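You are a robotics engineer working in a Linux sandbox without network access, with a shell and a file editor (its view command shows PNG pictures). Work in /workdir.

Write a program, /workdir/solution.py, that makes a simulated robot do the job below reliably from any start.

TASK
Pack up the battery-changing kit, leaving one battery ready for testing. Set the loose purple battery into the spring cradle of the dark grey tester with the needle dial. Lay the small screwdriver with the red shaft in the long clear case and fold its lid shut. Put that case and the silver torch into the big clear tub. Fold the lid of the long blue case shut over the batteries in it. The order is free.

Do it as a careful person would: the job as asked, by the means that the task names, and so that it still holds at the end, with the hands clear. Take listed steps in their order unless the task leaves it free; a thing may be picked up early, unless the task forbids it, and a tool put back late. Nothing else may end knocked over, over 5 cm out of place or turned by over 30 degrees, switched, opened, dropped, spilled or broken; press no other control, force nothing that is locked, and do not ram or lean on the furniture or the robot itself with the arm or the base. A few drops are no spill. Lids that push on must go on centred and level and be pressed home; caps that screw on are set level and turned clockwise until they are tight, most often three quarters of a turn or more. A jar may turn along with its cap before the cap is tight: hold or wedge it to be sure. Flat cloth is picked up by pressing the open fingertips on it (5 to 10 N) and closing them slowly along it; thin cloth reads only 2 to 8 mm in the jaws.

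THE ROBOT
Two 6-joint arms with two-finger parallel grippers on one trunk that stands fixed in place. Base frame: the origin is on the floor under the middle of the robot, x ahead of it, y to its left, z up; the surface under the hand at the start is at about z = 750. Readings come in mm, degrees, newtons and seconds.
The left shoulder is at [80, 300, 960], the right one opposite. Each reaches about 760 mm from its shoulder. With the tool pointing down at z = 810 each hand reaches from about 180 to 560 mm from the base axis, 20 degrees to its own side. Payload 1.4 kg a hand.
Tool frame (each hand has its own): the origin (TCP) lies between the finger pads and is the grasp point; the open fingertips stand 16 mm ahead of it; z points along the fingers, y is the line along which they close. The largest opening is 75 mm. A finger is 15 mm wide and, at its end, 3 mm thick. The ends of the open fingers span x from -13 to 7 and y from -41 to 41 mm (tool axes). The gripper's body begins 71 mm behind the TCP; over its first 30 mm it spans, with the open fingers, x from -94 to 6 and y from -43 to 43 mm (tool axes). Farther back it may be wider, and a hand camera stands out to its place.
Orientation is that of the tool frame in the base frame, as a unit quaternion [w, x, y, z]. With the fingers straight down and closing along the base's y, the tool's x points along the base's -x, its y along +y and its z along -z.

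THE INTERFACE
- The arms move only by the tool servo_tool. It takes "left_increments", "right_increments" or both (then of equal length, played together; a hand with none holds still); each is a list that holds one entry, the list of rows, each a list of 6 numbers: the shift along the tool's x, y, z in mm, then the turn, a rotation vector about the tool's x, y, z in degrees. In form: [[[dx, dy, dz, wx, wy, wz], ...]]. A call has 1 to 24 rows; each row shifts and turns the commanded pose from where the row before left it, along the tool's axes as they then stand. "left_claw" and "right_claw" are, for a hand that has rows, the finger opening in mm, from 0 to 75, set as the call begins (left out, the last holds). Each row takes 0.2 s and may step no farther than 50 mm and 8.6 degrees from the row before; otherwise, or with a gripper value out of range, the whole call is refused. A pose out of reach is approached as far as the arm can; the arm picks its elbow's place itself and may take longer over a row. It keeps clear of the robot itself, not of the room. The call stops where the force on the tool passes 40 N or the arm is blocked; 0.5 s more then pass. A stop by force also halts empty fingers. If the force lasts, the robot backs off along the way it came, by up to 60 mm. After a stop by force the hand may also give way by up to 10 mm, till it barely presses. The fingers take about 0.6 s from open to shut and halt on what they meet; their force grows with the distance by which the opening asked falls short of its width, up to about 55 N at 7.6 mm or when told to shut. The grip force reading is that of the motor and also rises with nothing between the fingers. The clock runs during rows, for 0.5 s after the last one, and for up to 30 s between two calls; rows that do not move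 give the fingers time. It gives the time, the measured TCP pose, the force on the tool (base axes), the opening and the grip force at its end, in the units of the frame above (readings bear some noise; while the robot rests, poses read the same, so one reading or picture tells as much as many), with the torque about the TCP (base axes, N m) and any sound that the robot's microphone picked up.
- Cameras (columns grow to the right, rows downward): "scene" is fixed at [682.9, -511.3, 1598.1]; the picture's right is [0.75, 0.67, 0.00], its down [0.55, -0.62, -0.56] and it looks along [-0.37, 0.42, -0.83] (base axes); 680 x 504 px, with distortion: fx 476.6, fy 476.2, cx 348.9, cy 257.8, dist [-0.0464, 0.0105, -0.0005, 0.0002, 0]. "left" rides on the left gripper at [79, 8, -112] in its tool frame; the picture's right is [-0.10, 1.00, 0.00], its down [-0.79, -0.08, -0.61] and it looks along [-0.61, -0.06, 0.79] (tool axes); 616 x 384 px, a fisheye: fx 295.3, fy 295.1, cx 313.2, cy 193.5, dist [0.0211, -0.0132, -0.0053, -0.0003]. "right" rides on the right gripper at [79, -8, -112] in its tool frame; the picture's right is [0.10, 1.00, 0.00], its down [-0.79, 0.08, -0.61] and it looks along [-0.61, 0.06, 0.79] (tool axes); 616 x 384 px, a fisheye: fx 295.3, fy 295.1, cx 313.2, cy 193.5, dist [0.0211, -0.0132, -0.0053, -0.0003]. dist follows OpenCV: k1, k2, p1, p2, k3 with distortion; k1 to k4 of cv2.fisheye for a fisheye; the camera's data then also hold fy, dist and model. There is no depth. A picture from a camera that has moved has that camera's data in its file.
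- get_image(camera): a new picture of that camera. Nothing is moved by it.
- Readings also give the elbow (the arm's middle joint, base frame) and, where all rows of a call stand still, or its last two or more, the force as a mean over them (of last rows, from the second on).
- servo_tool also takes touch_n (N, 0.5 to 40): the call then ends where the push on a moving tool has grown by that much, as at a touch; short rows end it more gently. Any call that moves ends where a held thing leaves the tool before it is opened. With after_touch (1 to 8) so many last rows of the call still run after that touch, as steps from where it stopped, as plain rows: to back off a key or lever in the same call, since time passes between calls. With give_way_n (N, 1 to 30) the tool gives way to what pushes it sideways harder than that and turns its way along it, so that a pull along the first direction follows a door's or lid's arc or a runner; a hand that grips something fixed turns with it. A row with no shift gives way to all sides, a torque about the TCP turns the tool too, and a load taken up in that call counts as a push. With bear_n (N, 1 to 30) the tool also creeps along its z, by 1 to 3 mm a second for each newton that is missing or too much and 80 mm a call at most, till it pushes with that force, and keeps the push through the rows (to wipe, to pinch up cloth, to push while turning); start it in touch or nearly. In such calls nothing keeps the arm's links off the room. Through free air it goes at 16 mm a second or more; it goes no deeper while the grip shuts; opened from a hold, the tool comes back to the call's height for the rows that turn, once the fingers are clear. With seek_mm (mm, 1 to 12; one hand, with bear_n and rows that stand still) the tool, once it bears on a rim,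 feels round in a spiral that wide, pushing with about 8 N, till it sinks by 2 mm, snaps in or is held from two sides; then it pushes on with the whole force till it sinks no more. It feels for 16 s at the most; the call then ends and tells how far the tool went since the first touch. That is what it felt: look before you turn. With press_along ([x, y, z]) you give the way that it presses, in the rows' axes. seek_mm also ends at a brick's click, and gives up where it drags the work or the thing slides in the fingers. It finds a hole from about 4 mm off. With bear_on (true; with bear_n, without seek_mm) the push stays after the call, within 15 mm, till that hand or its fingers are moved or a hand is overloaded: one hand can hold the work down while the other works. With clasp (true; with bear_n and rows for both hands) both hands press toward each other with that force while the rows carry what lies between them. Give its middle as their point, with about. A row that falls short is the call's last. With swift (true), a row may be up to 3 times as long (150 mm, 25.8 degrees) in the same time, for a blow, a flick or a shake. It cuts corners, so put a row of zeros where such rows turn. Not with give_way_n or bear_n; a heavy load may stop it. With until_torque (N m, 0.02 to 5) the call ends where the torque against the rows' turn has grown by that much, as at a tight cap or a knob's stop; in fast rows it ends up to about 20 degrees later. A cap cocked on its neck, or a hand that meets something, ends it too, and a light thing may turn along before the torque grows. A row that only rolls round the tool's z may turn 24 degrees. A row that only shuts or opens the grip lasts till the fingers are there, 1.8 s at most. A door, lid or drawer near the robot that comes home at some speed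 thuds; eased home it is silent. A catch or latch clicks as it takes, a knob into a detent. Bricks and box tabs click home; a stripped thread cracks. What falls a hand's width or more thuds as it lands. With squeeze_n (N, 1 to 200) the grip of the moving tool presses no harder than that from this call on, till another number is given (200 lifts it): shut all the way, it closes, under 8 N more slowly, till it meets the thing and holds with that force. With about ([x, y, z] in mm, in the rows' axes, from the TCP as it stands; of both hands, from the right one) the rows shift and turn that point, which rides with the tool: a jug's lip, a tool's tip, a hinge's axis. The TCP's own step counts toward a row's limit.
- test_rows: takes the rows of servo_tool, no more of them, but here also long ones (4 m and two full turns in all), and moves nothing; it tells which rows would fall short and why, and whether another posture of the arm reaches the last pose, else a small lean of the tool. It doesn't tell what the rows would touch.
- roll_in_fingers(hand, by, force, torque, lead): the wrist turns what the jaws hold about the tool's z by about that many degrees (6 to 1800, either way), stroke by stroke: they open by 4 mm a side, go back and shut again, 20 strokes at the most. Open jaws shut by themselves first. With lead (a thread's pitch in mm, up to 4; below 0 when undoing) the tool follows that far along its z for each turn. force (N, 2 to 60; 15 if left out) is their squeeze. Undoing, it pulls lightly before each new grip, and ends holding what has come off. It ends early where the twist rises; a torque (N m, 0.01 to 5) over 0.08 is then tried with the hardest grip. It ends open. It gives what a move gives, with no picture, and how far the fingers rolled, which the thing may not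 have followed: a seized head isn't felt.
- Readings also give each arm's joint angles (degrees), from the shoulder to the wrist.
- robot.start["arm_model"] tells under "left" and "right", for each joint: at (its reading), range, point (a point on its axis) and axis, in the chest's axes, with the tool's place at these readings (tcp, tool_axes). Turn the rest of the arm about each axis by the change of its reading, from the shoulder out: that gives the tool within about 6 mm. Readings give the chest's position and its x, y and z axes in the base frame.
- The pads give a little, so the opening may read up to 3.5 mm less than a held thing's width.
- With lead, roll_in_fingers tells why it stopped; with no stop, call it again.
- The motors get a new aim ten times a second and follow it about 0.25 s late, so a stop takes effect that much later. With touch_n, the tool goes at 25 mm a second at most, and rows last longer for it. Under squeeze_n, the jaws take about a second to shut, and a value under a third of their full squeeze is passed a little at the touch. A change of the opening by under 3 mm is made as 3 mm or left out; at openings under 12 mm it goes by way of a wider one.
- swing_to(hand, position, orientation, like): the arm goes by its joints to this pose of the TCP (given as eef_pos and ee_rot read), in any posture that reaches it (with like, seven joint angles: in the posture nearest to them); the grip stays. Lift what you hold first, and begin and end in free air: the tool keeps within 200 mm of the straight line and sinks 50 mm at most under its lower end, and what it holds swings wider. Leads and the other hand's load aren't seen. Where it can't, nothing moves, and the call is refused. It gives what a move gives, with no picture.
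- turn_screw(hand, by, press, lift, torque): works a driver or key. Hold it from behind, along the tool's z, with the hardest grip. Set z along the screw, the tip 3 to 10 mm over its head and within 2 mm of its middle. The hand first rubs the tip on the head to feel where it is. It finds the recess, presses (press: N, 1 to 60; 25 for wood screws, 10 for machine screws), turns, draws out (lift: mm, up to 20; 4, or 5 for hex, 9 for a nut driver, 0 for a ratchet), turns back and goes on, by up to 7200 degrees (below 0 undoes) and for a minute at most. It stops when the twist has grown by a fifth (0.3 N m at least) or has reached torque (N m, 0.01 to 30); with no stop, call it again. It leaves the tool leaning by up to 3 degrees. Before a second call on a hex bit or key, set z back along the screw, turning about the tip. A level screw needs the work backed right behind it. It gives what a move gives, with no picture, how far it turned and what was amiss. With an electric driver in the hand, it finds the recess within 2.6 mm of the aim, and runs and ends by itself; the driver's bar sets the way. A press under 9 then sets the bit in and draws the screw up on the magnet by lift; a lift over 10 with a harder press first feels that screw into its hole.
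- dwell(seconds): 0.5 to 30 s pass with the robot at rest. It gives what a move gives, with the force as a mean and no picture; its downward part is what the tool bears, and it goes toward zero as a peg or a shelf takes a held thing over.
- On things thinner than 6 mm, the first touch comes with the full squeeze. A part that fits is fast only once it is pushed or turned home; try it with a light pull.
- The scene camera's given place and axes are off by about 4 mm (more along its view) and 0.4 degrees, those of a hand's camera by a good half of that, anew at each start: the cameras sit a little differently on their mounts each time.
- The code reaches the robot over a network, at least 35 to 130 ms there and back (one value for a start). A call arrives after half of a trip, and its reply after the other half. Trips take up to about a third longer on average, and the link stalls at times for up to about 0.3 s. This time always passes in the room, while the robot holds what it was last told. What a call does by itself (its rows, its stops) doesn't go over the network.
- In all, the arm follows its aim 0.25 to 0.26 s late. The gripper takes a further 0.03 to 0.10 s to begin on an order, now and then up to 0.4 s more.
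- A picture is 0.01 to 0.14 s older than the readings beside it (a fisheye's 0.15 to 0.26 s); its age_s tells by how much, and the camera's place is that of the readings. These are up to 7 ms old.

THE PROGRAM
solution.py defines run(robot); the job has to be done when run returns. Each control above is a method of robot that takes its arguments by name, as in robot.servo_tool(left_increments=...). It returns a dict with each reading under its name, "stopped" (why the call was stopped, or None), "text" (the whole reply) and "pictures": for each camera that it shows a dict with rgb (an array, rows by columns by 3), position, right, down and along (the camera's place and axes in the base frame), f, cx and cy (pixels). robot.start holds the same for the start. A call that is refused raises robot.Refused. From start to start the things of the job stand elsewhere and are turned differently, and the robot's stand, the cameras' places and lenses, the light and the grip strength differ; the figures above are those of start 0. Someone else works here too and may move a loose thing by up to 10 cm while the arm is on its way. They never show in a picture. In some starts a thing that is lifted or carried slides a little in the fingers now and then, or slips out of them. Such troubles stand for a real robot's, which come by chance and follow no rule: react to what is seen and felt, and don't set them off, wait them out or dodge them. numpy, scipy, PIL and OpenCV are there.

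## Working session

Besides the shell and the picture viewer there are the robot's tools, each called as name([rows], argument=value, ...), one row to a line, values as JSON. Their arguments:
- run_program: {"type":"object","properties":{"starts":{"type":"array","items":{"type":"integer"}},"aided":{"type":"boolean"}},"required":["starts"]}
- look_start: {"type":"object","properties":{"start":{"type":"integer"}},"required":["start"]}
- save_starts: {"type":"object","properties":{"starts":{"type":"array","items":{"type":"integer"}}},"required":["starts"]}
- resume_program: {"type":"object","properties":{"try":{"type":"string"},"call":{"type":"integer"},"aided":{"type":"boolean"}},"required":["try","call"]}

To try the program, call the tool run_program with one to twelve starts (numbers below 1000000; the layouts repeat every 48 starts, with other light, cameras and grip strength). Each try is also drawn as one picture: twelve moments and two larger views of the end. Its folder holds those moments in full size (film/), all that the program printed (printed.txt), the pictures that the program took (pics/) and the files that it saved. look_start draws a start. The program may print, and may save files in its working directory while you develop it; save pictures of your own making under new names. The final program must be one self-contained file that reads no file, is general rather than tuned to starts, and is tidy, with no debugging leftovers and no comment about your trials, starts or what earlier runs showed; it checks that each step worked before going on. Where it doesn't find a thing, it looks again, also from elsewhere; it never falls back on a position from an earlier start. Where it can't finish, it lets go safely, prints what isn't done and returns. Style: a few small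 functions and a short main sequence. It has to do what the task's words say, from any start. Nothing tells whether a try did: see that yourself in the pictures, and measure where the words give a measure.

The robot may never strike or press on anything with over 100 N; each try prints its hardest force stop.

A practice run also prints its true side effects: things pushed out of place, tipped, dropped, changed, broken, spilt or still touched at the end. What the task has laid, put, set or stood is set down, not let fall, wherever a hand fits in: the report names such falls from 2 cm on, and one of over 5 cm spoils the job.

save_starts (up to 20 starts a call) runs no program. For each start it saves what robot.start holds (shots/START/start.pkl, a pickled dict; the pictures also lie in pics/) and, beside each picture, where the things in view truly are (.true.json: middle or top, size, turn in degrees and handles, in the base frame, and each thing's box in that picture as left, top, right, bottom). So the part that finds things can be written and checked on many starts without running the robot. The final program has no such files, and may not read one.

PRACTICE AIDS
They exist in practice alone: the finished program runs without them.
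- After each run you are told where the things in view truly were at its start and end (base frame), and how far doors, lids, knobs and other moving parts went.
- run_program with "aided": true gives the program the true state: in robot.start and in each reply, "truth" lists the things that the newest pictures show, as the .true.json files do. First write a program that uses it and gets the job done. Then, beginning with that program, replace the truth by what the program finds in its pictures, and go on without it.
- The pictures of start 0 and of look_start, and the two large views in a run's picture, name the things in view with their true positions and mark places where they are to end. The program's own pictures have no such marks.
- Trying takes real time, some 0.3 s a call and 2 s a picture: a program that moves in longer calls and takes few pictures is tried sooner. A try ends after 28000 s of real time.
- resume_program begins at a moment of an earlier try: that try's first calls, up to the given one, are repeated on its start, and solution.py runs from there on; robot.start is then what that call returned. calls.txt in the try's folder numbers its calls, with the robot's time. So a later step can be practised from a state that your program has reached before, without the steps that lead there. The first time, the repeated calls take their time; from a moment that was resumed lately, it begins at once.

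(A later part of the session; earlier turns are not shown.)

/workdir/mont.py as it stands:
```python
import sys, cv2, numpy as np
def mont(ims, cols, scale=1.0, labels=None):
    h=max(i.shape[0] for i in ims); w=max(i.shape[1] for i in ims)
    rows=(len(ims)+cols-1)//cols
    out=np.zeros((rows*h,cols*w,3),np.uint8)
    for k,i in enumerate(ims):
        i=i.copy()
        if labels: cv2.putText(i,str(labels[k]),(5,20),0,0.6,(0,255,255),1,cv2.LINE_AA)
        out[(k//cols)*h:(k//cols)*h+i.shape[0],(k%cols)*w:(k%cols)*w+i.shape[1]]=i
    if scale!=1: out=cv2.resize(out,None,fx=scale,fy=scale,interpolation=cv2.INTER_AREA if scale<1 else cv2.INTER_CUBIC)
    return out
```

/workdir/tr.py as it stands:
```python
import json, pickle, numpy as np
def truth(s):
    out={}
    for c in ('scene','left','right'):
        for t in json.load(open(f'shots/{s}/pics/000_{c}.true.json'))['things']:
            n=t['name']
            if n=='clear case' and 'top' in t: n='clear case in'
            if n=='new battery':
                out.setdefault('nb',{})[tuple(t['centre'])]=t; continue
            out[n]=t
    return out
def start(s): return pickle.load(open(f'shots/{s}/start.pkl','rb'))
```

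```bash
cd /workdir; python3 -c "
from tr import *
seen=set()
for s in range(60):
    T=truth(s)
    for n in ['battery tester','tester cradle spring','tester cradle','test button','forward button']:
        if n in T and n not in seen or (n in T and s in (1,2,4,5)): print(s,T[n]); seen.add(n)
for s in range(0,12):
    T=truth(s); print(s,T['clear case']['centre'],T['clear case']['yaw'],T['clear case lid'])
for s in range(0,48):
    T=truth(s); t=T['clear case']; l=T['clear case lid']; y=np.radians(t['yaw']); d=np.array(l['pivot'][:2])-t['centre'][:2]; print(s, 'hinge dir %.0f'%np.degrees(np.arctan2(d[1],d[0])), np.round([d@[np.cos(y),np.sin(y)],d@[-np.sin(y),np.cos(y)]]), end=' | ')
"
python3 -c "
from mont import *
ims=[cv2.imread(f'shots/{s}/pics/000_scene.png') for s in range(6,12)]
cv2.imwrite('v/m.png',mont(ims,3,1,list(range(6,12))))
ims=[cv2.imread(f'shots/{s}/pics/000_{c}.png') for s in (1,5,7) for c in ('left','right')]
cv2.imwrite('v/m2.png',mont(ims,2,1.3))
"
```

```text
0 {'name': 'tester cradle', 'top': [604.0, 23.0, 760.0], 'size': [52.0, 16.0], 'yaw': -90.0}
0 {'name': 'test button', 'centre': [628.0, 26.0, 773.0], 'handles': [[628.0, 26.0, 777.0]], 'moves': 'slides', 'axis': [0.0, 0.0, -1.0], 'now': -0.0, 'shut_open': [0.0, 3.0], 'box': [497, 285, 507, 294]}
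1 {'name': 'tester cradle', 'top': [554.0, 212.0, 760.0], 'size': [52.0, 16.0], 'yaw': -90.0}
2 {'name': 'battery tester', 'centre': [690.0, 109.0, 764.0], 'size': [80.0, 100.0, 27.0], 'yaw': -90.0, 'tilt': 0, 'foot_top_z': [750.0, 777.0], 'box': [497, 262, 560, 315]}
2 {'name': 'tester cradle', 'top': [654.0, 106.0, 760.0], 'size': [52.0, 16.0], 'yaw': -90.0}
2 {'name': 'test button', 'centre': [678.0, 109.0, 773.0], 'handles': [[678.0, 109.0, 777.0]], 'moves': 'slides', 'axis': [0.0, 0.0, -1.0], 'now': -0.0, 'shut_open': [0.0, 3.0], 'box': [530, 286, 538, 293]}
4 {'name': 'tester cradle', 'top': [654.0, -13.0, 760.0], 'size': [52.0, 16.0], 'yaw': -90.0}
5 {'name': 'tester cradle', 'top': [654.0, 301.0, 760.0], 'size': [52.0, 16.0], 'yaw': -90.0}
6 {'name': 'tester cradle spring', 'centre': [604.0, 75.0, 767.0], 'moves': 'slides', 'axis': [0.0, 1.0, 0.0], 'now': -0.0, 'shut_open': [0.0, 6.0], 'box': [541, 269, 548, 276]}
35 {'name': 'forward button', 'centre': [595.0, 551.0, 777.0], 'handles': [[595.0, 551.0, 781.0]], 'moves': 'slides', 'axis': [0.0, 0.0, -1.0], 'now': -0.0, 'shut_open': [0.0, 2.0], 'box': [630, 262, 633, 267]}
0 [434.0, 161.0, 759.0] -77.0 {'name': 'clear case lid', 'centre': [476.0, 171.0, 804.0], 'handles': [[476.0, 171.0, 841.0]], 'moves': 'turns', 'axis': [-0.23, 0.97, 0.0], 'pivot': [468.0, 169.0, 769.0], 'now': 95.0, 'shut_open': [0.0, 95.0], 'box': [560, 207, 646, 268]}
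1 [366.0, 250.0, 759.0] 58.0 {'name': 'clear case lid', 'centre': [330.0, 273.0, 804.0], 'handles': [[330.0, 273.0, 841.0]], 'moves': 'turns', 'axis': [-0.53, -0.85, 0.0], 'pivot': [337.0, 268.0, 769.0], 'now': 95.0, 'shut_open': [0.0, 95.0]}
2 [487.0, 257.0, 759.0] -80.0 {'name': 'clear case lid', 'centre': [529.0, 265.0, 804.0], 'handles': [[529.0, 265.0, 841.0]], 'moves': 'turns', 'axis': [-0.18, 0.98, 0.0], 'pivot': [521.0, 263.0, 769.0], 'now': 95.0, 'shut_open': [0.0, 95.0], 'box': [587, 216, 645, 273]}
3 [389.0, 206.0, 759.0] -84.0 {'name': 'clear case lid', 'centre': [432.0, 211.0, 804.0], 'handles': [[432.0, 211.0, 841.0]], 'moves': 'turns', 'axis': [-0.11, 0.99, 0.0], 'pivot': [423.0, 210.0, 769.0], 'now': 95.0, 'shut_open': [0.0, 95.0], 'box': [593, 180, 646, 224]}
4 [431.0, 119.0, 759.0] -68.0 {'name': 'clear case lid', 'centre': [471.0, 135.0, 804.0], 'handles': [[471.0, 135.0, 841.0]], 'moves': 'turns', 'axis': [-0.38, 0.93, 0.0], 'pivot': [463.0, 132.0, 769.0], 'now': 95.0, 'shut_open': [0.0, 95.0], 'box': [532, 206, 640, 280]}
5 [492.0, 329.0, 759.0] -175.0 {'name': 'clear case lid', 'centre': [496.0, 286.0, 804.0], 'handles': [[496.0, 286.0, 841.0]], 'moves': 'turns', 'axis': [1.0, 0.09, 0.0], 'pivot': [495.0, 295.0, 769.0], 'now': 95.0, 'shut_open': [0.0, 95.0], 'box': [598, 205, 646, 305]}
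6 [380.0, 154.0, 759.0] -90.0 {'name': 'clear case lid', 'centre': [423.0, 154.0, 804.0], 'handles': [[423.0, 154.0, 841.0]], 'moves': 'turns', 'axis': [0.0, 1.0, 0.0], 'pivot': [415.0, 154.0, 769.0], 'now': 95.0, 'shut_open': [0.0, 95.0], 'box': [595, 169, 646, 218]}
7 [456.0, 273.0, 759.0] 178.0 {'name': 'clear case lid', 'centre': [455.0, 230.0, 804.0], 'handles': [[455.0, 230.0, 841.0]], 'moves': 'turns', 'axis': [1.0, -0.03, 0.0], 'pivot': [455.0, 238.0, 769.0], 'now': 95.0, 'shut_open': [0.0, 95.0], 'box': [593, 136, 644, 272]}
8 [395.0, 238.0, 759.0] 95.0 {'name': 'clear case lid', 'centre': [352.0, 235.0, 804.0], 'handles': [[352.0, 235.0, 841.0]], 'moves': 'turns', 'axis': [0.08, -1.0, 0.0], 'pivot': [361.0, 235.0, 769.0], 'now': 95.0, 'shut_open': [0.0, 95.0], 'box': [628, 137, 644, 153]}
9 [368.0, 351.0, 759.0] 79.0 {'name': 'clear case lid', 'centre': [326.0, 360.0, 804.0], 'handles': [[326.0, 360.0, 841.0]], 'moves': 'turns', 'axis': [-0.2, -0.98, 0.0], 'pivot': [334.0, 358.0, 769.0], 'now': 95.0, 'shut_open': [0.0, 95.0]}
10 [433.0, 238.0, 759.0] -177.0 {'name': 'clear case lid', 'centre': [435.0, 195.0, 804.0], 'handles': [[435.0, 195.0, 841.0]], 'moves': 'turns', 'axis': [1.0, 0.05, 0.0], 'pivot': [435.0, 203.0, 769.0], 'now': 95.0, 'shut_open': [0.0, 95.0], 'box': [574, 154, 645, 294]}
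11 [479.0, 126.0, 759.0] -103.0 {'name': 'clear case lid', 'centre': [521.0, 116.0, 804.0], 'handles': [[521.0, 116.0, 841.0]], 'moves': 'turns', 'axis': [0.23, 0.97, 0.0], 'pivot': [513.0, 118.0, 769.0], 'now': 95.0, 'shut_open': [0.0, 95.0], 'box': [538, 205, 616, 282]}
0 hinge dir 13 [-0. 35.] | 1 hinge dir 148 [-0. 34.] | 2 hinge dir 10 [-0. 35.] | 3 hinge dir 7 [-0. 34.] | 4 hinge dir 22 [-0. 35.] | 5 hinge dir -85 [-0. 34.] | 6 hinge dir 0 [ 0. 35.] | 7 hinge dir -92 [-0. 35.] | 8 hinge dir -175 [-0. 34.] | 9 hinge dir 168 [ 0. 35.] | 10 hinge dir -87 [-0. 35.] | 11 hinge dir -13 [ 0. 35.] | 12 hinge dir 120 [ 0. 34.] | 13 hinge dir 44 [-1. 35.] | 14 hinge dir -26 [-0. 34.] | 15 hinge dir 0 [ 0. 35.] | 16 hinge dir 153 [ 0. 35.] | 17 hinge dir -80 [-0. 35.] | 18 hinge dir -165 [-0. 34.] | 19 hinge dir 80 [ 0. 35.] | 20 hinge dir 123 [-1. 35.] | 21 hinge dir 105 [-0. 34.] | 22 hinge dir -158 [-0. 35.] | 23 hinge dir 44 [-1. 35.] | 24 hinge dir 2 [ 0. 35.] | 25 hinge dir -107 [ 1. 34.] | 26 hinge dir 31 [ 0. 35.] | 27 hinge dir -98 [ 0. 34.] | 28 hinge dir -139 [ 0. 35.] | 29 hinge dir 87 [ 0. 35.] | 30 hinge dir 158 [ 0. 35.] | 31 hinge dir 7 [-0. 34.] | 32 hinge dir 98 [ 0. 34.] | 33 hinge dir 100 [-0. 35.] | 34 hinge dir -167 [-0. 35.] | 35 hinge dir -154 [ 0. 34.] | 36 hinge dir -17 [-0. 34.] | 37 hinge dir 5 [-0. 34.] | 38 hinge dir -87 [-0. 35.] | 39 hinge dir 120 [ 0. 34.] | 40 hinge dir 77 [-0. 35.] | 41 hinge dir -12 [ 0. 35.] | 42 hinge dir 159 [-0. 34.] | 43 hinge dir -93 [-0. 35.] | 44 hinge dir -158 [-1. 35.] | 45 hinge dir -36 [ 0. 34.] | 46 hinge dir 90 [ 0. 35.] | 47 hinge dir -36 [ 0. 34.] | 
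```

View /workdir/v/m2.png

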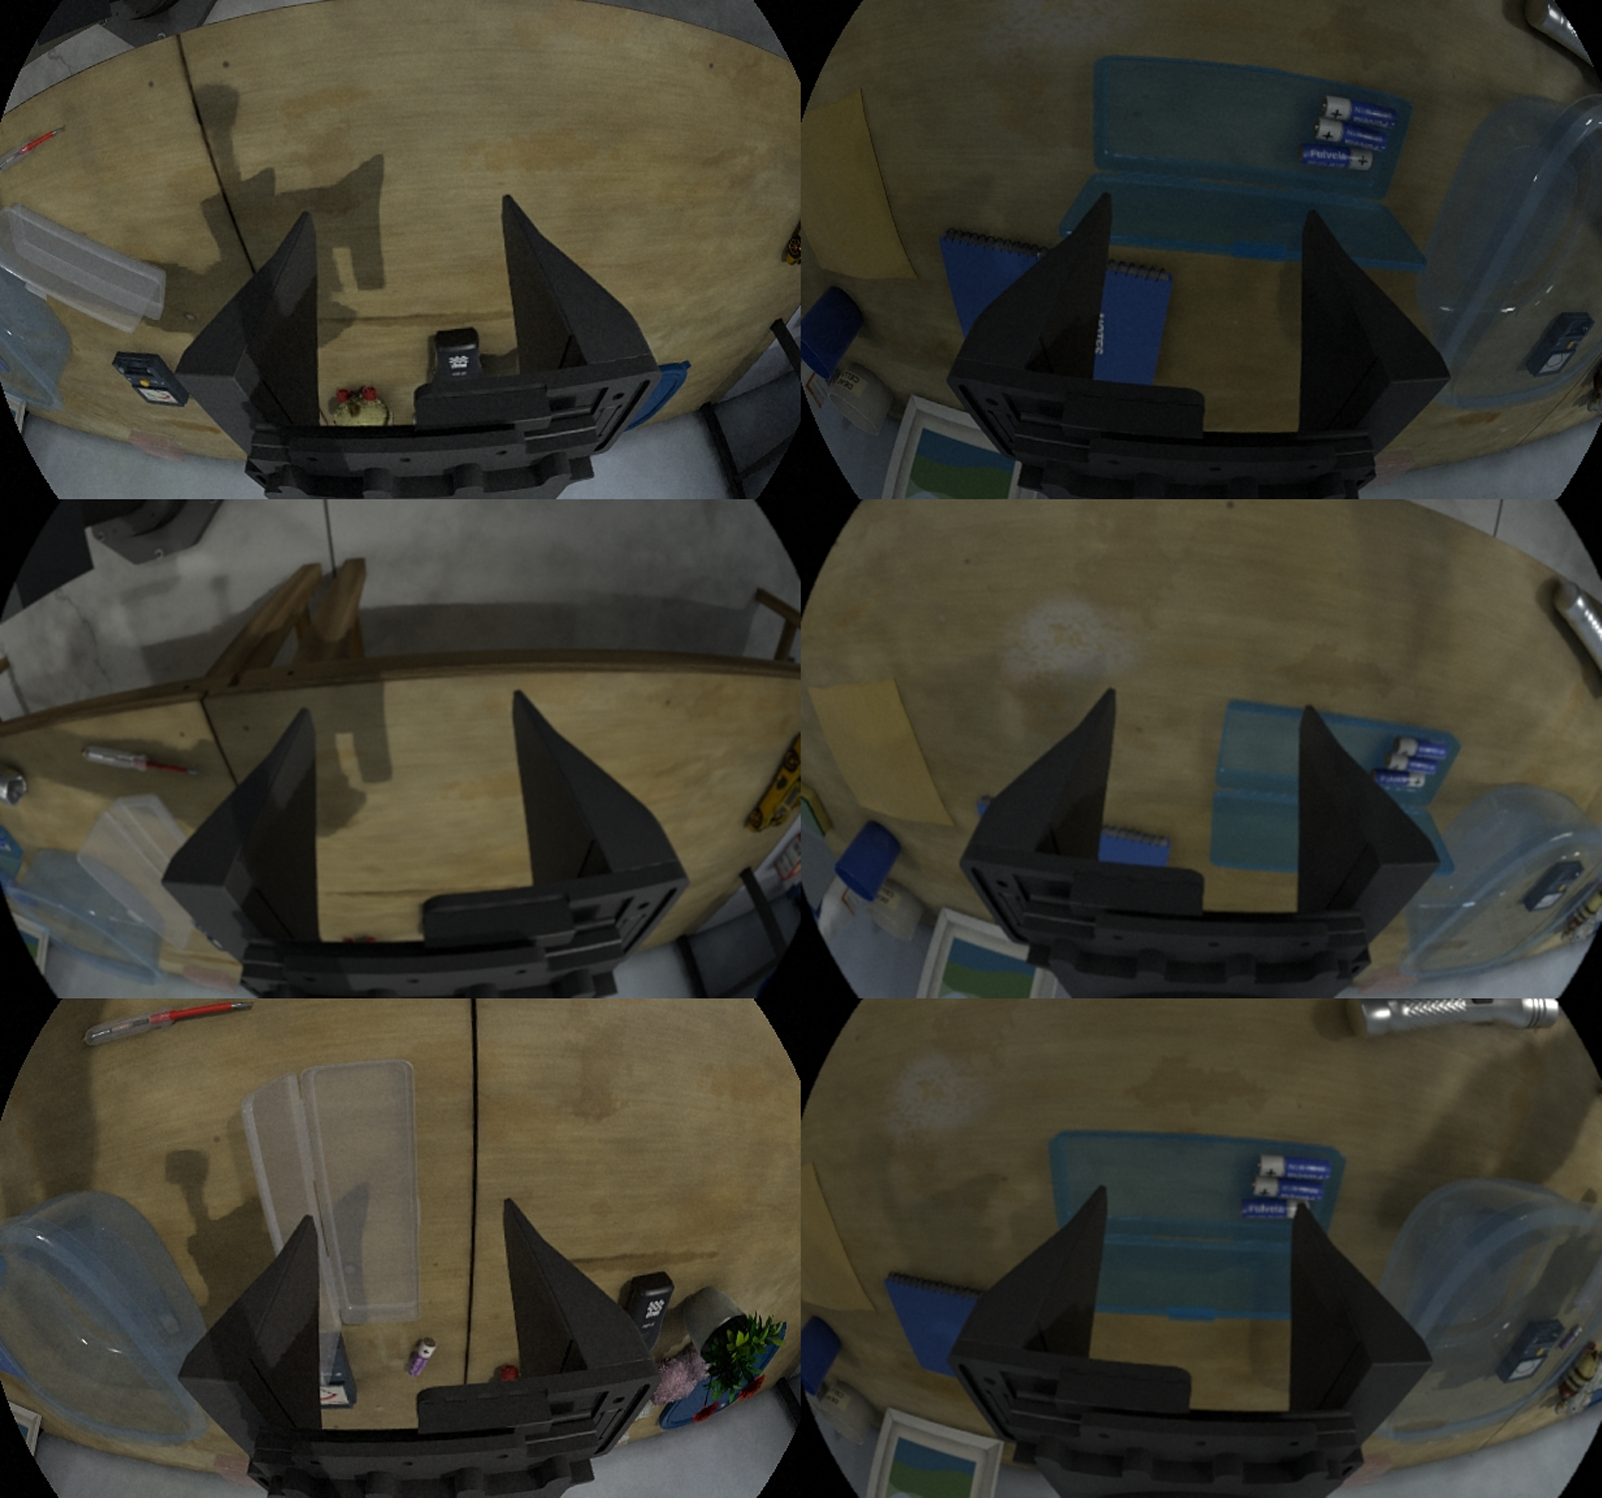

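```bash
cd /workdir; cat > geo.py <<'E'
import numpy as np, cv2
from scipy.spatial.transform import Rotation as Rot
np.set_printoptions(precision=2,suppress=True,linewidth=200)
def T_(R,p):
    T=np.eye(4); T[:3,:3]=R; T[:3,3]=p; return T
def quatR(q): return Rot.from_quat([q[1],q[2],q[3],q[0]]).as_matrix()
def tool_T(r,h): return T_(quatR(r[h+'_ee_rot']),r[h+'_eef_pos'])
def cam_T(p):
    R=np.array([p['right'],p['down'],p['along']],float).T
    U,_,V=np.linalg.svd(R); return T_(U@V,p['position'])
inv=np.linalg.inv
def rv(R): return np.degrees(Rot.from_matrix(R[:3,:3]).as_rotvec())
def Rv(v): return Rot.from_rotvec(np.radians(v)).as_matrix()
def proj(p,T,X):
    X=np.asarray(X,float); c=(X-T[:3,3])@T[:3,:3]
    x,y,z=c[...,0],c[...,1],c[...,2]; d=p['dist']
    if p['model']=='fisheye':
        r=np.hypot(x,y)+1e-12; t=np.arctan2(r,z); t2=t*t
        s=t*(1+t2*(d[0]+t2*(d[1]+t2*(d[2]+t2*d[3]))))/r
        u,v=x*s,y*s
    else:
        a,b=x/z,y/z; r2=a*a+b*b; k=1+r2*(d[0]+r2*(d[1]+r2*d[4]))
        u=a*k+2*d[2]*a*b+d[3]*(r2+2*a*a); v=b*k+d[2]*(r2+2*b*b)+2*d[3]*a*b
    return np.stack([p['f']*u+p['cx'],p['fy']*v+p['cy']],-1)
def rays(p,uv):
    uv=np.asarray(uv,float); d=p['dist']
    a=(uv[...,0]-p['cx'])/p['f']; b=(uv[...,1]-p['cy'])/p['fy']
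    if p['model']=='fisheye':
        r=np.hypot(a,b)+1e-12; t=r.copy()
        for _ in range(8):
            t2=t*t; t=r/(1+t2*(d[0]+t2*(d[1]+t2*(d[2]+t2*d[3]))))
        return np.stack([a/r*np.sin(t),b/r*np.sin(t),np.cos(t)],-1)
    x,y=a.copy(),b.copy()
    for _ in range(8):
        r2=x*x+y*y; k=1+r2*(d[0]+r2*(d[1]+r2*d[4]))
        x,y=(a-2*d[2]*x*y-d[3]*(r2+2*x*x))/k,(b-d[2]*(r2+2*y*y)-2*d[3]*x*y)/k
    v=np.stack([x,y,np.ones_like(x)],-1); return v/np.linalg.norm(v,axis=-1,keepdims=True)
def onplane(p,T,uv,z):
    d=rays(p,uv)@T[:3,:3].T
    return T[:3,3]+d*((z-T[2,3])/d[...,2])[...,None]
E
python3 -c "
from geo import *; from tr import *
for s in range(0,12):
    d=start(s)
    for h in ('left','right'):
        p=d['pictures'][h]; X=inv(tool_T(d,h))@cam_T(p)
        print(s,h,X[:3,3],rv(X),p['f'],p['fy'],p['cx'],p['cy'],p['dist'].tolist(), proj(p,inv(tool_T(d,h))@cam_T(p),[[0,-37.5,16],[0,37.5,16]]).ravel())
"

```

```text
0 left [  79.39    7.58 -113.23] [-28.33 -31.41  91.69] 295.3 295.1 313.2 193.5 [0.0211, -0.0132, -0.0053, -0.0003] [243.45 168.73 386.28 157.16]
0 right [  78.88   -7.45 -112.12] [-30.45 -27.89  81.04] 295.3 295.1 313.2 193.5 [0.0211, -0.0132, -0.0053, -0.0003] [240.66 156.82 384.55 169.  ]
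1 left [  78.71    8.04 -113.27] [-28.3  -31.41  91.65] 295.3 295.1 313.2 193.5 [0.0211, -0.0132, -0.0053, -0.0003] [242.45 167.7  385.55 156.15]
1 right [  79.82   -7.64 -112.24] [-30.46 -27.73  81.02] 295.3 295.1 313.2 193.5 [0.0211, -0.0132, -0.0053, -0.0003] [240.53 158.74 383.83 170.85]
2 left [  79.17    8.28 -112.91] [-28.49 -31.29  91.71] 295.3 295.1 313.2 193.5 [0.0211, -0.0132, -0.0053, -0.0003] [241.19 168.84 384.28 157.03]
2 right [  80.2    -7.89 -111.97] [-30.63 -27.58  81.09] 295.3 295.1 313.2 193.5 [0.0211, -0.0132, -0.0053, -0.0003] [239.98 159.72 383.29 171.5 ]
3 left [  78.8     7.84 -113.73] [-28.25 -31.43  91.72] 295.3 295.1 313.2 193.5 [0.0211, -0.0132, -0.0053, -0.0003] [243.31 167.52 386.02 155.89]
3 right [  79.72   -7.87 -112.29] [-30.5  -27.72  81.05] 295.3 295.1 313.2 193.5 [0.0211, -0.0132, -0.0053, -0.0003] [240.87 158.47 384.17 170.5 ]
4 left [  79.21    7.57 -113.36] [-28.41 -31.35  91.85] 295.3 295.1 313.2 193.5 [0.0211, -0.0132, -0.0053, -0.0003] [243.23 168.57 386.01 156.55]
4 right [  79.4    -7.15 -112.06] [-30.59 -27.73  81.2 ] 295.3 295.1 313.2 193.5 [0.0211, -0.0132, -0.0053, -0.0003] [239.3  158.04 383.04 169.64]
5 left [  78.99    7.62 -112.97] [-28.36 -31.3   91.71] 295.3 295.1 313.2 193.5 [0.0211, -0.0132, -0.0053, -0.0003] [242.74 168.67 385.94 156.97]
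5 right [  79.16   -7.16 -112.48] [-30.61 -27.61  81.1 ] 295.3 295.1 313.2 193.5 [0.0211, -0.0132, -0.0053, -0.0003] [238.89 157.38 382.41 169.18]
6 left [  79.41    7.48 -113.27] [-28.36 -31.39  91.89] 295.3 295.1 313.2 193.5 [0.0211, -0.0132, -0.0053, -0.0003] [243.75 169.02 386.5  156.97]
6 right [  79.46   -7.63 -112.29] [-30.57 -27.79  81.09] 295.3 295.1 313.2 193.5 [0.0211, -0.0132, -0.0053, -0.0003] [240.47 157.7  383.94 169.59]
7 left [  79.56    8.04 -113.09] [-28.35 -31.33  91.75] 295.3 295.1 313.2 193.5 [0.0211, -0.0132, -0.0053, -0.0003] [242.43 169.53 385.21 157.78]
7 right [  79.32   -8.01 -111.89] [-30.58 -27.63  81.06] 295.3 295.1 313.2 193.5 [0.0211, -0.0132, -0.0053, -0.0003] [240.42 158.31 384.22 170.28]
8 left [  79.16    7.49 -113.04] [-28.4  -31.42  91.6 ] 295.3 295.1 313.2 193.5 [0.0211, -0.0132, -0.0053, -0.0003] [243.18 168.16 386.29 156.73]
8 right [  79.71   -7.43 -112.08] [-30.56 -27.78  80.86] 295.3 295.1 313.2 193.5 [0.0211, -0.0132, -0.0053, -0.0003] [239.79 157.97 383.27 170.41]
9 left [  79.35    7.77 -112.84] [-28.44 -31.31  91.82] 295.3 295.1 313.2 193.5 [0.0211, -0.0132, -0.0053, -0.0003] [242.49 169.35 385.57 157.36]
9 right [  79.55   -7.78 -112.13] [-30.5  -27.58  81.05] 295.3 295.1 313.2 193.5 [0.0211, -0.0132, -0.0053, -0.0003] [240.15 158.83 383.66 170.83]
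10 left [  79.87    8.12 -113.13] [-28.37 -31.41  91.83] 295.3 295.1 313.2 193.5 [0.0211, -0.0132, -0.0053, -0.0003] [242.74 169.77 385.32 157.86]
10 right [  79.16   -7.97 -112.24] [-30.51 -27.68  81.13] 295.3 295.1 313.2 193.5 [0.0211, -0.0132, -0.0053, -0.0003] [240.9  157.84 384.53 169.71]
11 left [  78.79    7.93 -113.55] [-28.46 -31.25  91.78] 295.3 295.1 313.2 193.5 [0.0211, -0.0132, -0.0053, -0.0003] [241.95 167.85 384.77 155.89]
11 right [  79.68   -7.4  -112.2 ] [-30.66 -27.56  81.07] 295.3 295.1 313.2 193.5 [0.0211, -0.0132, -0.0053, -0.0003] [238.92 158.49 382.37 170.3 ]
```

```bash
cd /workdir; cat > kin.py <<'E'
class Kin:
    def __init__(s, start, hand):
        m=start['arm_model'][hand]; keep=[i for i,a in enumerate(m['axis']) if np.any(a)]
        s.keep=keep
        C=T_(np.array(start['chest axes']).T,start['chest position'])
        s.at=np.array(m['at'])[keep]; s.range=np.array(m['range'])[keep]
        s.pt=np.array(m['point'])[keep]@C[:3,:3].T+C[:3,3]; s.ax=np.array(m['axis'])[keep]@C[:3,:3].T
        s.ax/=np.linalg.norm(s.ax,axis=1,keepdims=True)
        U,_,V=np.linalg.svd(np.array(m['tool_axes']).T)
        s.T0=C@T_(U@V,m['tcp'])
    def fk(s,q,jac=False):
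        T=np.eye(4); P=[];A=[]
        for p,a,d in zip(s.pt,s.ax,np.radians(q-s.at)):
            P.append(T[:3,:3]@p+T[:3,3]);A.append(T[:3,:3]@a)
            R=cv2.Rodrigues(a*d)[0]; T=T@T_(R,p-R@p)
        T=T@s.T0
        if not jac: return T
        P=np.array(P);A=np.array(A)
        return T,np.vstack([np.cross(A,T[:3,3]-P).T,A.T]),P
    def ik(s,T,q0,n=40):
        q=np.array(q0,float); W=np.array([1,1,1,200,200,200.])
        for _ in range(n):
            F,J,_=s.fk(q,True)
            e=np.r_[T[:3,3]-F[:3,3],cv2.Rodrigues(T[:3,:3]@F[:3,:3].T)[0].ravel()]*W
            if np.linalg.norm(e)<0.05: break
            J=J*W[:,None]; dq=np.degrees(np.linalg.solve(J.T@J+25*np.eye(6),J.T@e))
            q=np.clip(q+dq/max(1,np.abs(dq).max()/20),s.range[:,0],s.range[:,1])
        return q,np.linalg.norm(e)
def down(yaw,tilt=0,towards=0):
    """tool pointing down, yaw 0 = start; tilt leans the fingers toward azimuth 'towards'"""
    a=np.radians(towards)
    return Rv(tilt*np.array([np.sin(a),-np.cos(a),0]))@Rv([0,0,yaw])@np.diag([-1.,1,-1])
E
cat > ex_base.py <<'E'
import pickle
class Arm:
    def __init__(s,robot,h):
        s.robot=robot; s.h=h; s.r=robot.start; s.k=Kin(robot.start,h); s.cmd=tool_T(robot.start,h)
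    @property
    def T(s): return tool_T(s.r,s.h)
    @property
    def q(s): return np.array(s.r[s.h+'_joint angles'])[s.k.keep]
    def rows(s,rows,claw=None,**kw):
        a={s.h+'_increments':[[list(map(float,r)) for r in rows]]}
        if claw is not None: a[s.h+'_claw']=claw
        s.r=s.robot.servo_tool(**a,**kw)
        for r in rows: s.cmd=s.cmd@T_(Rv(r[3:]),r[:3])
        return s.r
    def go(s,T,step=40,turn=8,claw=None,rest=0,**kw):
        D=inv(s.cmd)@T; w=rv(D); n=int(max(1,np.ceil(np.linalg.norm(D[:3,3])/step),np.ceil(np.linalg.norm(w)/turn)))
        rows=[np.r_[Rv(w*i/n).T@D[:3,3]/n,w/n] for i in range(n)]+[np.zeros(6)]*rest
        for i in range(0,len(rows),24):
            s.rows(rows[i:i+24],claw,**kw)
            if s.r['stopped']: print('STOP',s.r['stopped']); break
        return s.r
    def show(s,tag=''):
        print(tag,'t',s.r['t'],'err',s.T[:3,3]-s.cmd[:3,3],rv(s.T[:3,:3]@s.cmd[:3,:3].T),'q',s.q,'F',s.r[s.h+'_contact_force'],'gap',s.r[s.h+'_finger_gap'],s.r[s.h+'_gripper_force'])
def thing(tr,n,k='centre'):
    return [t for t in tr if t['name']==n and k in t][0]
E
cat > ex1.py <<'E'
import time
def run(robot):
    print([a for a in dir(robot) if not a.startswith('_')]); print(robot.start.keys())
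    L=Arm(robot,'left'); tr=robot.start['truth']
    t=time.time()
    for i in range(3):
        r=L.rows([np.zeros(6)]*2); L.show('zero')
    print(time.time()-t, r.keys(), r['pictures'].keys()); print(r['text'])
    T0=L.cmd.copy()
    for d in ([0,0,40],[0,0,0],[40,0,0],[0,0,0],[0,40,0],[0,0,0],[0,2,0],[0,4,0],[0,6,0],[0,8,0],[0,0,0]):
        L.go(T_(np.eye(3),d)@T0); L.show(str(d))
    t=time.time(); r=robot.get_image(camera='left'); print(time.time()-t,r.keys()); print(r['text'])
    c=np.array(thing(tr,'tester cradle','top')['top'])
    log=[]
    for yaw,tilt,tw,off in [(0,0,0,[-100,0,130]),(0,15,0,[-60,0,80]),(0,25,0,[-30,0,60]),(-60,20,-20,[-20,20,60]),(-90,20,-20,[0,20,50]),(-90,20,-20,[0,0,40]),(60,20,-20,[0,0,60])]:
        T=T_(down(yaw,tilt,tw),c+off); print(L.k.ik(T,L.q))
        L.go(T,rest=2); L.show('view')
        r=robot.get_image(camera='left'); log.append((L.r,r))
    pickle.dump(log,open('log.pkl','wb'))
    print(robot.test_rows(left_increments=[[[0,0,10,0,0,0],[0,300,0,0,0,0],[0,-900,0,0,0,0]]])['text'])
E
cat geo.py kin.py ex_base.py ex1.py > solution.py
```

```text
(no output)
```

run_program(starts=[1], aided=true)

```text
start 1: the program ran to its end; ended at 28 s after 30 calls; force stops 0; side effects: none; picture: runs/004_start1/film.png
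truly, at the start (base frame, mm): doubtful battery middle [548.0, 366.0, 757.0], turned 98.0 degrees; tester cradle top [554.0, 212.0, 760.0], turned -90.0 degrees; small screwdriver middle [232.0, 246.0, 757.0], turned 94.0 degrees; clear case top [366.0, 250.0, 754.0], turned 58.0 degrees; clear case lid middle [330.0, 273.0, 804.0], turned to 95.0 degrees (shut 0.0, open 95.0); clear case middle [366.0, 250.0, 759.0], turned 58.0 degrees; clear plastic tub middle [430.0, -5.0, 808.0], turned -90.0 degrees; torch middle [250.0, -3.0, 772.0], turned 90.0 degrees; blue case lid middle [433.0, -275.0, 808.0], turned to 90.0 degrees (shut 0.0, open 95.0); blue case middle [390.0, -275.0, 760.0], turned -90.0 degrees; new battery middle [403.0, -217.0, 761.0], turned 94.0 degrees; new battery middle [386.0, -211.0, 761.0], turned -91.0 degrees; new battery middle [370.0, -209.0, 761.0], turned -88.0 degrees; notebook middle [580.0, -430.0, 756.0], turned -6.0 degrees; remote control middle [562.0, 640.0, 763.0], turned -86.0 degrees; yellow duster middle [473.0, -692.0, 751.0], its own corners [[363.0, -599.0, 751.0], [378.0, -796.0, 752.0], [576.0, -781.0, 752.0], [561.0, -585.0, 752.0]], 100% lying open
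truly, at the end (base frame, mm): doubtful battery middle [548.0, 366.0, 757.0], turned 98.0 degrees; tester cradle top [554.0, 212.0, 760.0], turned -90.0 degrees; small screwdriver middle [232.0, 246.0, 757.0], turned 94.0 degrees; clear case lid middle [330.0, 273.0, 804.0], turned to 95.0 degrees (shut 0.0, open 95.0); clear case middle [366.0, 250.0, 759.0], turned 58.0 degrees; clear plastic tub middle [433.0, -13.0, 808.0], turned -93.0 degrees; torch middle [250.0, -3.0, 772.0], turned 90.0 degrees; blue case lid middle [433.0, -275.0, 808.0], turned to 90.0 degrees (shut 0.0, open 95.0); test button middle [578.0, 215.0, 773.0], slid to -0.0 (shut 0.0, open 3.0); tester cradle spring middle [554.0, 237.0, 767.0], slid to -0.0 (shut 0.0, open 6.0); battery tester middle [590.0, 215.0, 764.0], turned -90.0 degrees; blue case middle [390.0, -275.0, 760.0], turned -90.0 degrees; new battery middle [403.0, -217.0, 761.0], turned 94.0 degrees; new battery middle [386.0, -211.0, 761.0], turned -91.0 degrees; new battery middle [370.0, -209.0, 761.0], turned -88.0 degrees; notebook middle [580.0, -430.0, 756.0], turned -6.0 degrees
truly, parts that move: clear case lid turns from 0 (shut) to 95 (open) degrees: 95 at the start, 95 to 95 on the way, 95 at the end; blue case lid turns from 0 (shut) to 95 (open) degrees: 90 at the start, 90 to 90 on the way, 90 at the end; tester cradle spring slides from 0 (shut) to 6 (open) mm: -0 at the start, -0 to -0 on the way, -0 at the end; test button slides from 0 (shut) to 3 (open) mm: -0 at the start, -0 to -0 on the way, -0 at the end; tester needle turns from -50 (shut) to 50 (open) degrees: -50 at the start, -50 to -50 on the way, -50 at the end
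 8.0 err [-0.2  1.8 -4.4] [-0.46  0.46 -0.  ] q [-48.7  26.6  93.3  60.   89.7 -48.6] F [3.4, 4.7, 0.5] gap 74.9 0.0
[0, 2, 0] t 8.7 err [-0.5 -0.2 -4.5] [-0.57  0.46 -0.  ] q [-48.8  26.6  93.3  60.1  89.6 -48.7] F [0.6, 2.3, -0.5] gap 74.9 0.1
[0, 4, 0] t 9.4 err [-1.1 -1.6 -4.3] [-0.57  0.46  0.11] q [-48.9  26.6  93.2  60.1  89.6 -48.7] F [-0.5, 0.4, -0.6] gap 74.9 0.0
[0, 6, 0] t 10.2 err [-0.5 -1.8 -2.9] [-0.23  0.23  0.23] q [-49.   26.6  92.9  60.1  89.6 -48.7] F [0.8, 1.2, -0.6] gap 74.9 0.0
[0, 8, 0] t 10.9 err [ 1.  -1.8 -0.6] [-0.   -0.    0.11] q [-49.1  26.6  92.2  60.3  89.6 -48.8] F [-3.5, -4.1, -1.0] gap 74.9 0.1
[0, 0, 0] t 11.7 err [-0.4  1.2 -4. ] [-0.57  0.46  0.11] q [-48.7  26.4  93.4  60.   89.6 -48.6] F [2.6, 4.9, -0.2] gap 74.9 0.1
1.865687370300293 dict_keys(['stopped', 'text', 'taken', 'truth', 'pictures'])
taken
(array([11.36, 41.79, 68.01, 70.21, 90.  , 11.36]), np.float64(0.0005732014634625944))
view t 14.9 err [-1.9 -1.2  2.8] [-0.34 -0.57 -0.23] q [11.5 40.5 69.4 69.4 89.8 11.3] F [-5.6, 0.7, -1.3] gap 74.9 0.0
(array([11.48, 38.72, 84.11, 42.46, 92.95, 11.09]), np.float64(0.0011061006856501535))
view t 16.3 err [-1.4  0.  -3.6] [-0.11  0.64 -0.01] q [11.5 39.2 84.1 42.6 92.8 11.1] F [4.6, -1.1, 0.3] gap 74.9 0.0
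(array([11.48, 38.58, 90.99, 25.88, 94.82, 10.42]), np.float64(0.029030018869904327))
view t 17.7 err [-1.  -1.2 -0.8] [-0.39  0.63  0.15] q [11.5 38.8 90.6 26.5 94.5 10.8] F [3.5, 0.1, 0.4] gap 74.9 0.1
(array([ 11.04,  41.01,  86.56,  32.67,  86.95, -48.44]), np.float64(0.010138532492451497))
view t 20.3 err [ 0.2 -0.3  3.5] [ 0.31 -0.47  0.33] q [ 11.3  40.5  86.7  32.7  87.5 -48.1] F [-4.8, -0.3, 0.5] gap 74.9 0.1
(array([ 11.85,  42.65,  87.77,  29.78,  87.22, -77.67]), np.float64(0.0003446834349070437))
view t 22.1 err [2.2 1.  6.8] [-0.14 -0.49  0.34] q [ 11.7  42.   87.4  30.2  87.2 -77.5] F [0.6, 0.3, 2.2] gap 74.9 0.1
(array([ 14.32,  44.58,  86.85,  28.68,  88.06, -75.35]), np.float64(0.0028145010769067332))
view t 23.3 err [-2.   2.   2.6] [-0.04  0.29 -0.27] q [ 14.   43.9  87.2  29.2  87.8 -75.8] F [-3.6, 2.3, 0.4] gap 74.9 0.0
(array([ 3.76, 44.92, 81.76, 34.07, 84.51, 64.69]), np.float64(0.009274859495574068))
view t 28.1 err [-2.5 -0.9 -6.1] [ 0.25  0.84 -0.43] q [ 3.9 45.8 81.4 34.5 84.6 64.4] F [5.0, 0.0, -0.7] gap 74.9 0.2
left hand would fall short: row 3 (row 3: the arm can't take that pose from this posture; short by 504.0 mm and 0.0 degrees; no clear posture reaches the last pose from here)
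```

```bash
cd /workdir; ls runs/004_start1 runs/004_start1/pics | head -40; head -c 3500 runs/004_start1/printed.txt; head -5 runs/004_start1/calls.txt | cut -c1-300
```

```text
runs/004_start1:
calls.txt
film
film.png
log.pkl
pics
printed.txt
solution.py

runs/004_start1/pics:
000_left.json
000_left.png
000_right.json
000_right.png
000_scene.json
000_scene.png
017_left.json
017_left.png
019_left.json
019_left.png
022_left.json
022_left.png
024_left.json
024_left.png
026_left.json
026_left.png
029_left.json
029_left.png
031_left.json
031_left.png
034_left.json
034_left.png
['Refused', 'start']
dict_keys(['stopped', 'text', 't', 'left_eef_pos', 'left_ee_rot', 'left_contact_force', 'left_moment', 'left_finger_gap', 'left_gripper_force', 'left_joint angles', 'left_elbow', 'right_eef_pos', 'right_ee_rot', 'right_contact_force', 'right_moment', 'right_finger_gap', 'right_gripper_force', 'right_joint angles', 'right_elbow', 'chest position', 'chest axes', 'truth', 'pictures', 'arm_model'])
zero t 1.0 err [ 0.1 -0.1  0. ] [0. 0. 0.] q [-48.5  25.5  93.8  60.   89.6 -48.4] F [0.2, -0.7, -0.3] gap 74.9 0.0
zero t 1.9 err [ 0.1 -0.1  0. ] [0. 0. 0.] q [-48.5  25.5  93.8  60.   89.6 -48.4] F [0.0, -0.3, -0.8] gap 74.9 0.1
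zero t 2.9 err [ 0.1 -0.1  0. ] [0. 0. 0.] q [-48.5  25.5  93.8  60.   89.6 -48.4] F [-0.2, -0.1, -0.2] gap 74.9 0.0
4.217654705047607 dict_keys(['stopped', 'text', 't', 'left_eef_pos', 'left_ee_rot', 'left_contact_force', 'left_mean force', 'left_moment', 'left_finger_gap', 'left_gripper_force', 'left_joint angles', 'left_elbow', 'right_eef_pos', 'right_ee_rot', 'right_contact_force', 'right_mean force', 'right_moment', 'right_finger_gap', 'right_gripper_force', 'right_joint angles', 'right_elbow', "left joints allow a turn about the tool's z of", 'chest position', 'chest axes', 'truth', 'pictures']) dict_keys([])
t: 2.9
left_eef_pos: [268.4, 583.6, 890.1]
left_ee_rot: [0.007, -0.001, 1.0, 0.003]
left_contact_force: [-0.2, -0.1, -0.2]
left_mean force: [-0.34, 0.19, -0.07]
left_moment: [0.02, 0.01, -0.01]
left_finger_gap: 74.9
left_gripper_force: 0.0
left_joint angles: [-48.5, 25.5, 0.0, 93.8, 60.0, 89.6, -48.4]
left_elbow: [149.0, 400.0, 1198.0]
right_eef_pos: [399.3, -301.4, 884.0]
right_ee_rot: [0.004, -0.001, 1.0, 0.0]
right_contact_force: [-0.6, -0.2, -0.2]
right_mean force: [0.08, -0.43, -0.04]
right_moment: [0.0, 0.03, 0.03]
right_finger_gap: 74.9
right_gripper_force: 0.1
right_joint angles: [-0.2, 26.9, 0.0, 93.2, 59.5, 90.0, -0.3]
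right_elbow: [198.8, -300.9, 1195.0]
left joints allow a turn about the tool's z of: [70.0, -170.0]
chest position: [-0.1, -0.0, 959.9]
chest axes: [[1.0, 0.0, 0.0], [0.0, 1.0, 0.0], [0.0, 0.0, 1.0]]
[0, 0, 40] t 3.8 err [-0.6 -1.3 -6.4] [-0.69  0.57 -0.  ] q [-48.5  24.4  87.6  68.1  89.6 -48.4] F [1.1, 0.3, -2.2] gap 74.9 0.1
[0, 0, 0] t 4.6 err [1.  1.6 4.6] [ 0.57 -0.46  0.  ] q [-48.6  24.9  93.5  60.1  89.6 -48.4] F [-1.4, -1.4, 2.1] gap 74.9 0.0
[40, 0, 0] t 5.5 err [-1.2  0.9  0.3] [ 0.23 -0.34 -0.11] q [-44.5  31.   85.3  62.5  89.7 -44.5] F [-6.2, -5.3, -0.8] gap 74.9 0.1
[0, 0, 0] t 6.5 err [ 1.5  0.4 -3.2] [-0.34  0.34  0.11] q [-48.4  26.3  93.3  60.1  89.6 -48.2] F [5.1, 6.7, 0.4] gap 74.9 0.1
[0, 40, 0] t 7.2 err [ 1.2 -1.3  0.7] [ 0.34 -0.23  0.12] q [-52.   31.7  84.2  63.   89.6 -51.8] F [-5.2, -7.4, -1.7] gap 74.9 0.0
[0, 0, 0] t 8.0 err [-0.2  1.8 -4.4] [-0.46  0.46 -0.  ] q [-48.7  26.6  93.3  60.   89.7 -48.6] F [3.4, 4.7, 0.5] gap 74.9 0.0
[0, 2, 0] t 8.7 err [-0.5 -0.2 -4.5] [-0.57  0.46 -0.  ] q [-48.8  26.6  93.3  60.1  89.6 -48.7] F [0.6, 2.3, -0.5] gap 74.9 0.1
[0, 4, 0] t 9.4 err [-1.1 -1.6 -4.3] [-0.57  0.46  0.11] q [-48.9  26.6  93.2  60.1  89.6 -48.7] F [-0.5, 0.4, -0.6] gap 74.9 0.0
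[0, 6, 0] t 10.2 err [-0.5 -1.8 -2.9] [-0.23  0.23  0.23] q [-49.   26.6  92.9  60.1  89.6 -48.7] F [0.8, 1.2, -0.6] gap 74.9 0.0
[0, 8, 0] t 10.9 err [ 1.  -1.8 -0.6] [-0.   -0.    0.11] q [-49.1  26.6  92.2  60.3  89.6 -48.8] F [-3.5, -4.1, -1.0] gap 74.9 0.1
[0, 0, 0] t 11.7 err [-0.4  1.2 -4. ] [-0.57  0.46  0.11] q [-48.7  26.4  93.4  60.   89.6 1 1.0 s servo_tool
2 1.9 s servo_tool
3 2.9 s servo_tool
4 3.8 s servo_tool
5 4.6 s servo_tool
```

View /workdir/runs/004_start1/film.png

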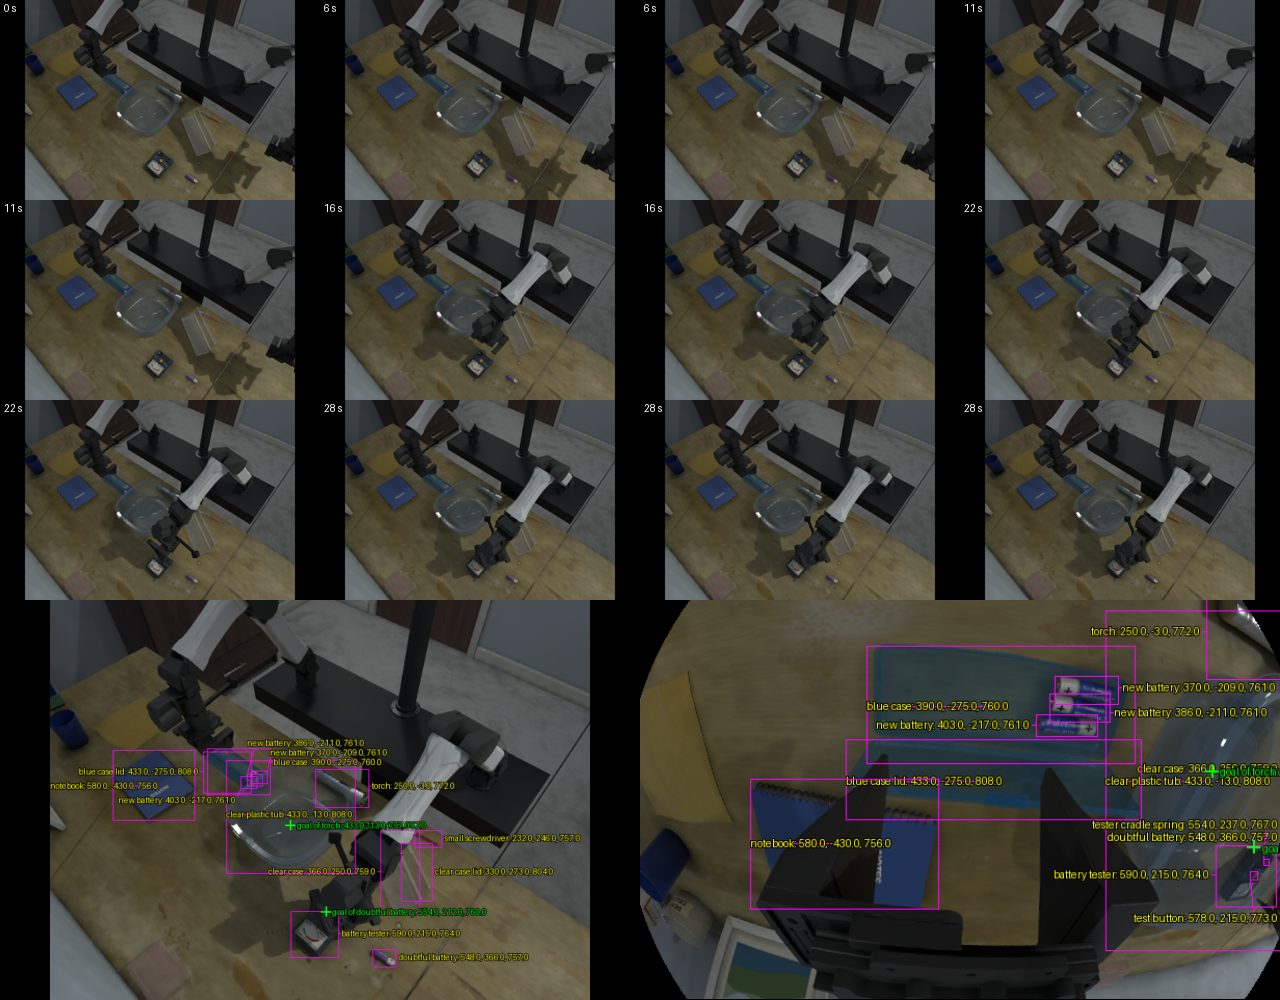

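```bash
cd /workdir; python3 -c "
from mont import *
ims=[cv2.imread(f'runs/004_start1/pics/{n:03d}_left.png') for n in (22,24,26,29,31,34)]
ims=[cv2.resize(np.clip(255*(i/255.)**0.7,0,255).astype(np.uint8)[40:330,130:490],None,fx=1.6,fy=1.6,interpolation=cv2.INTER_CUBIC) for i in ims]
cv2.imwrite('v/m.png',mont(ims,3,1))
"
```

```text
(no output)
```

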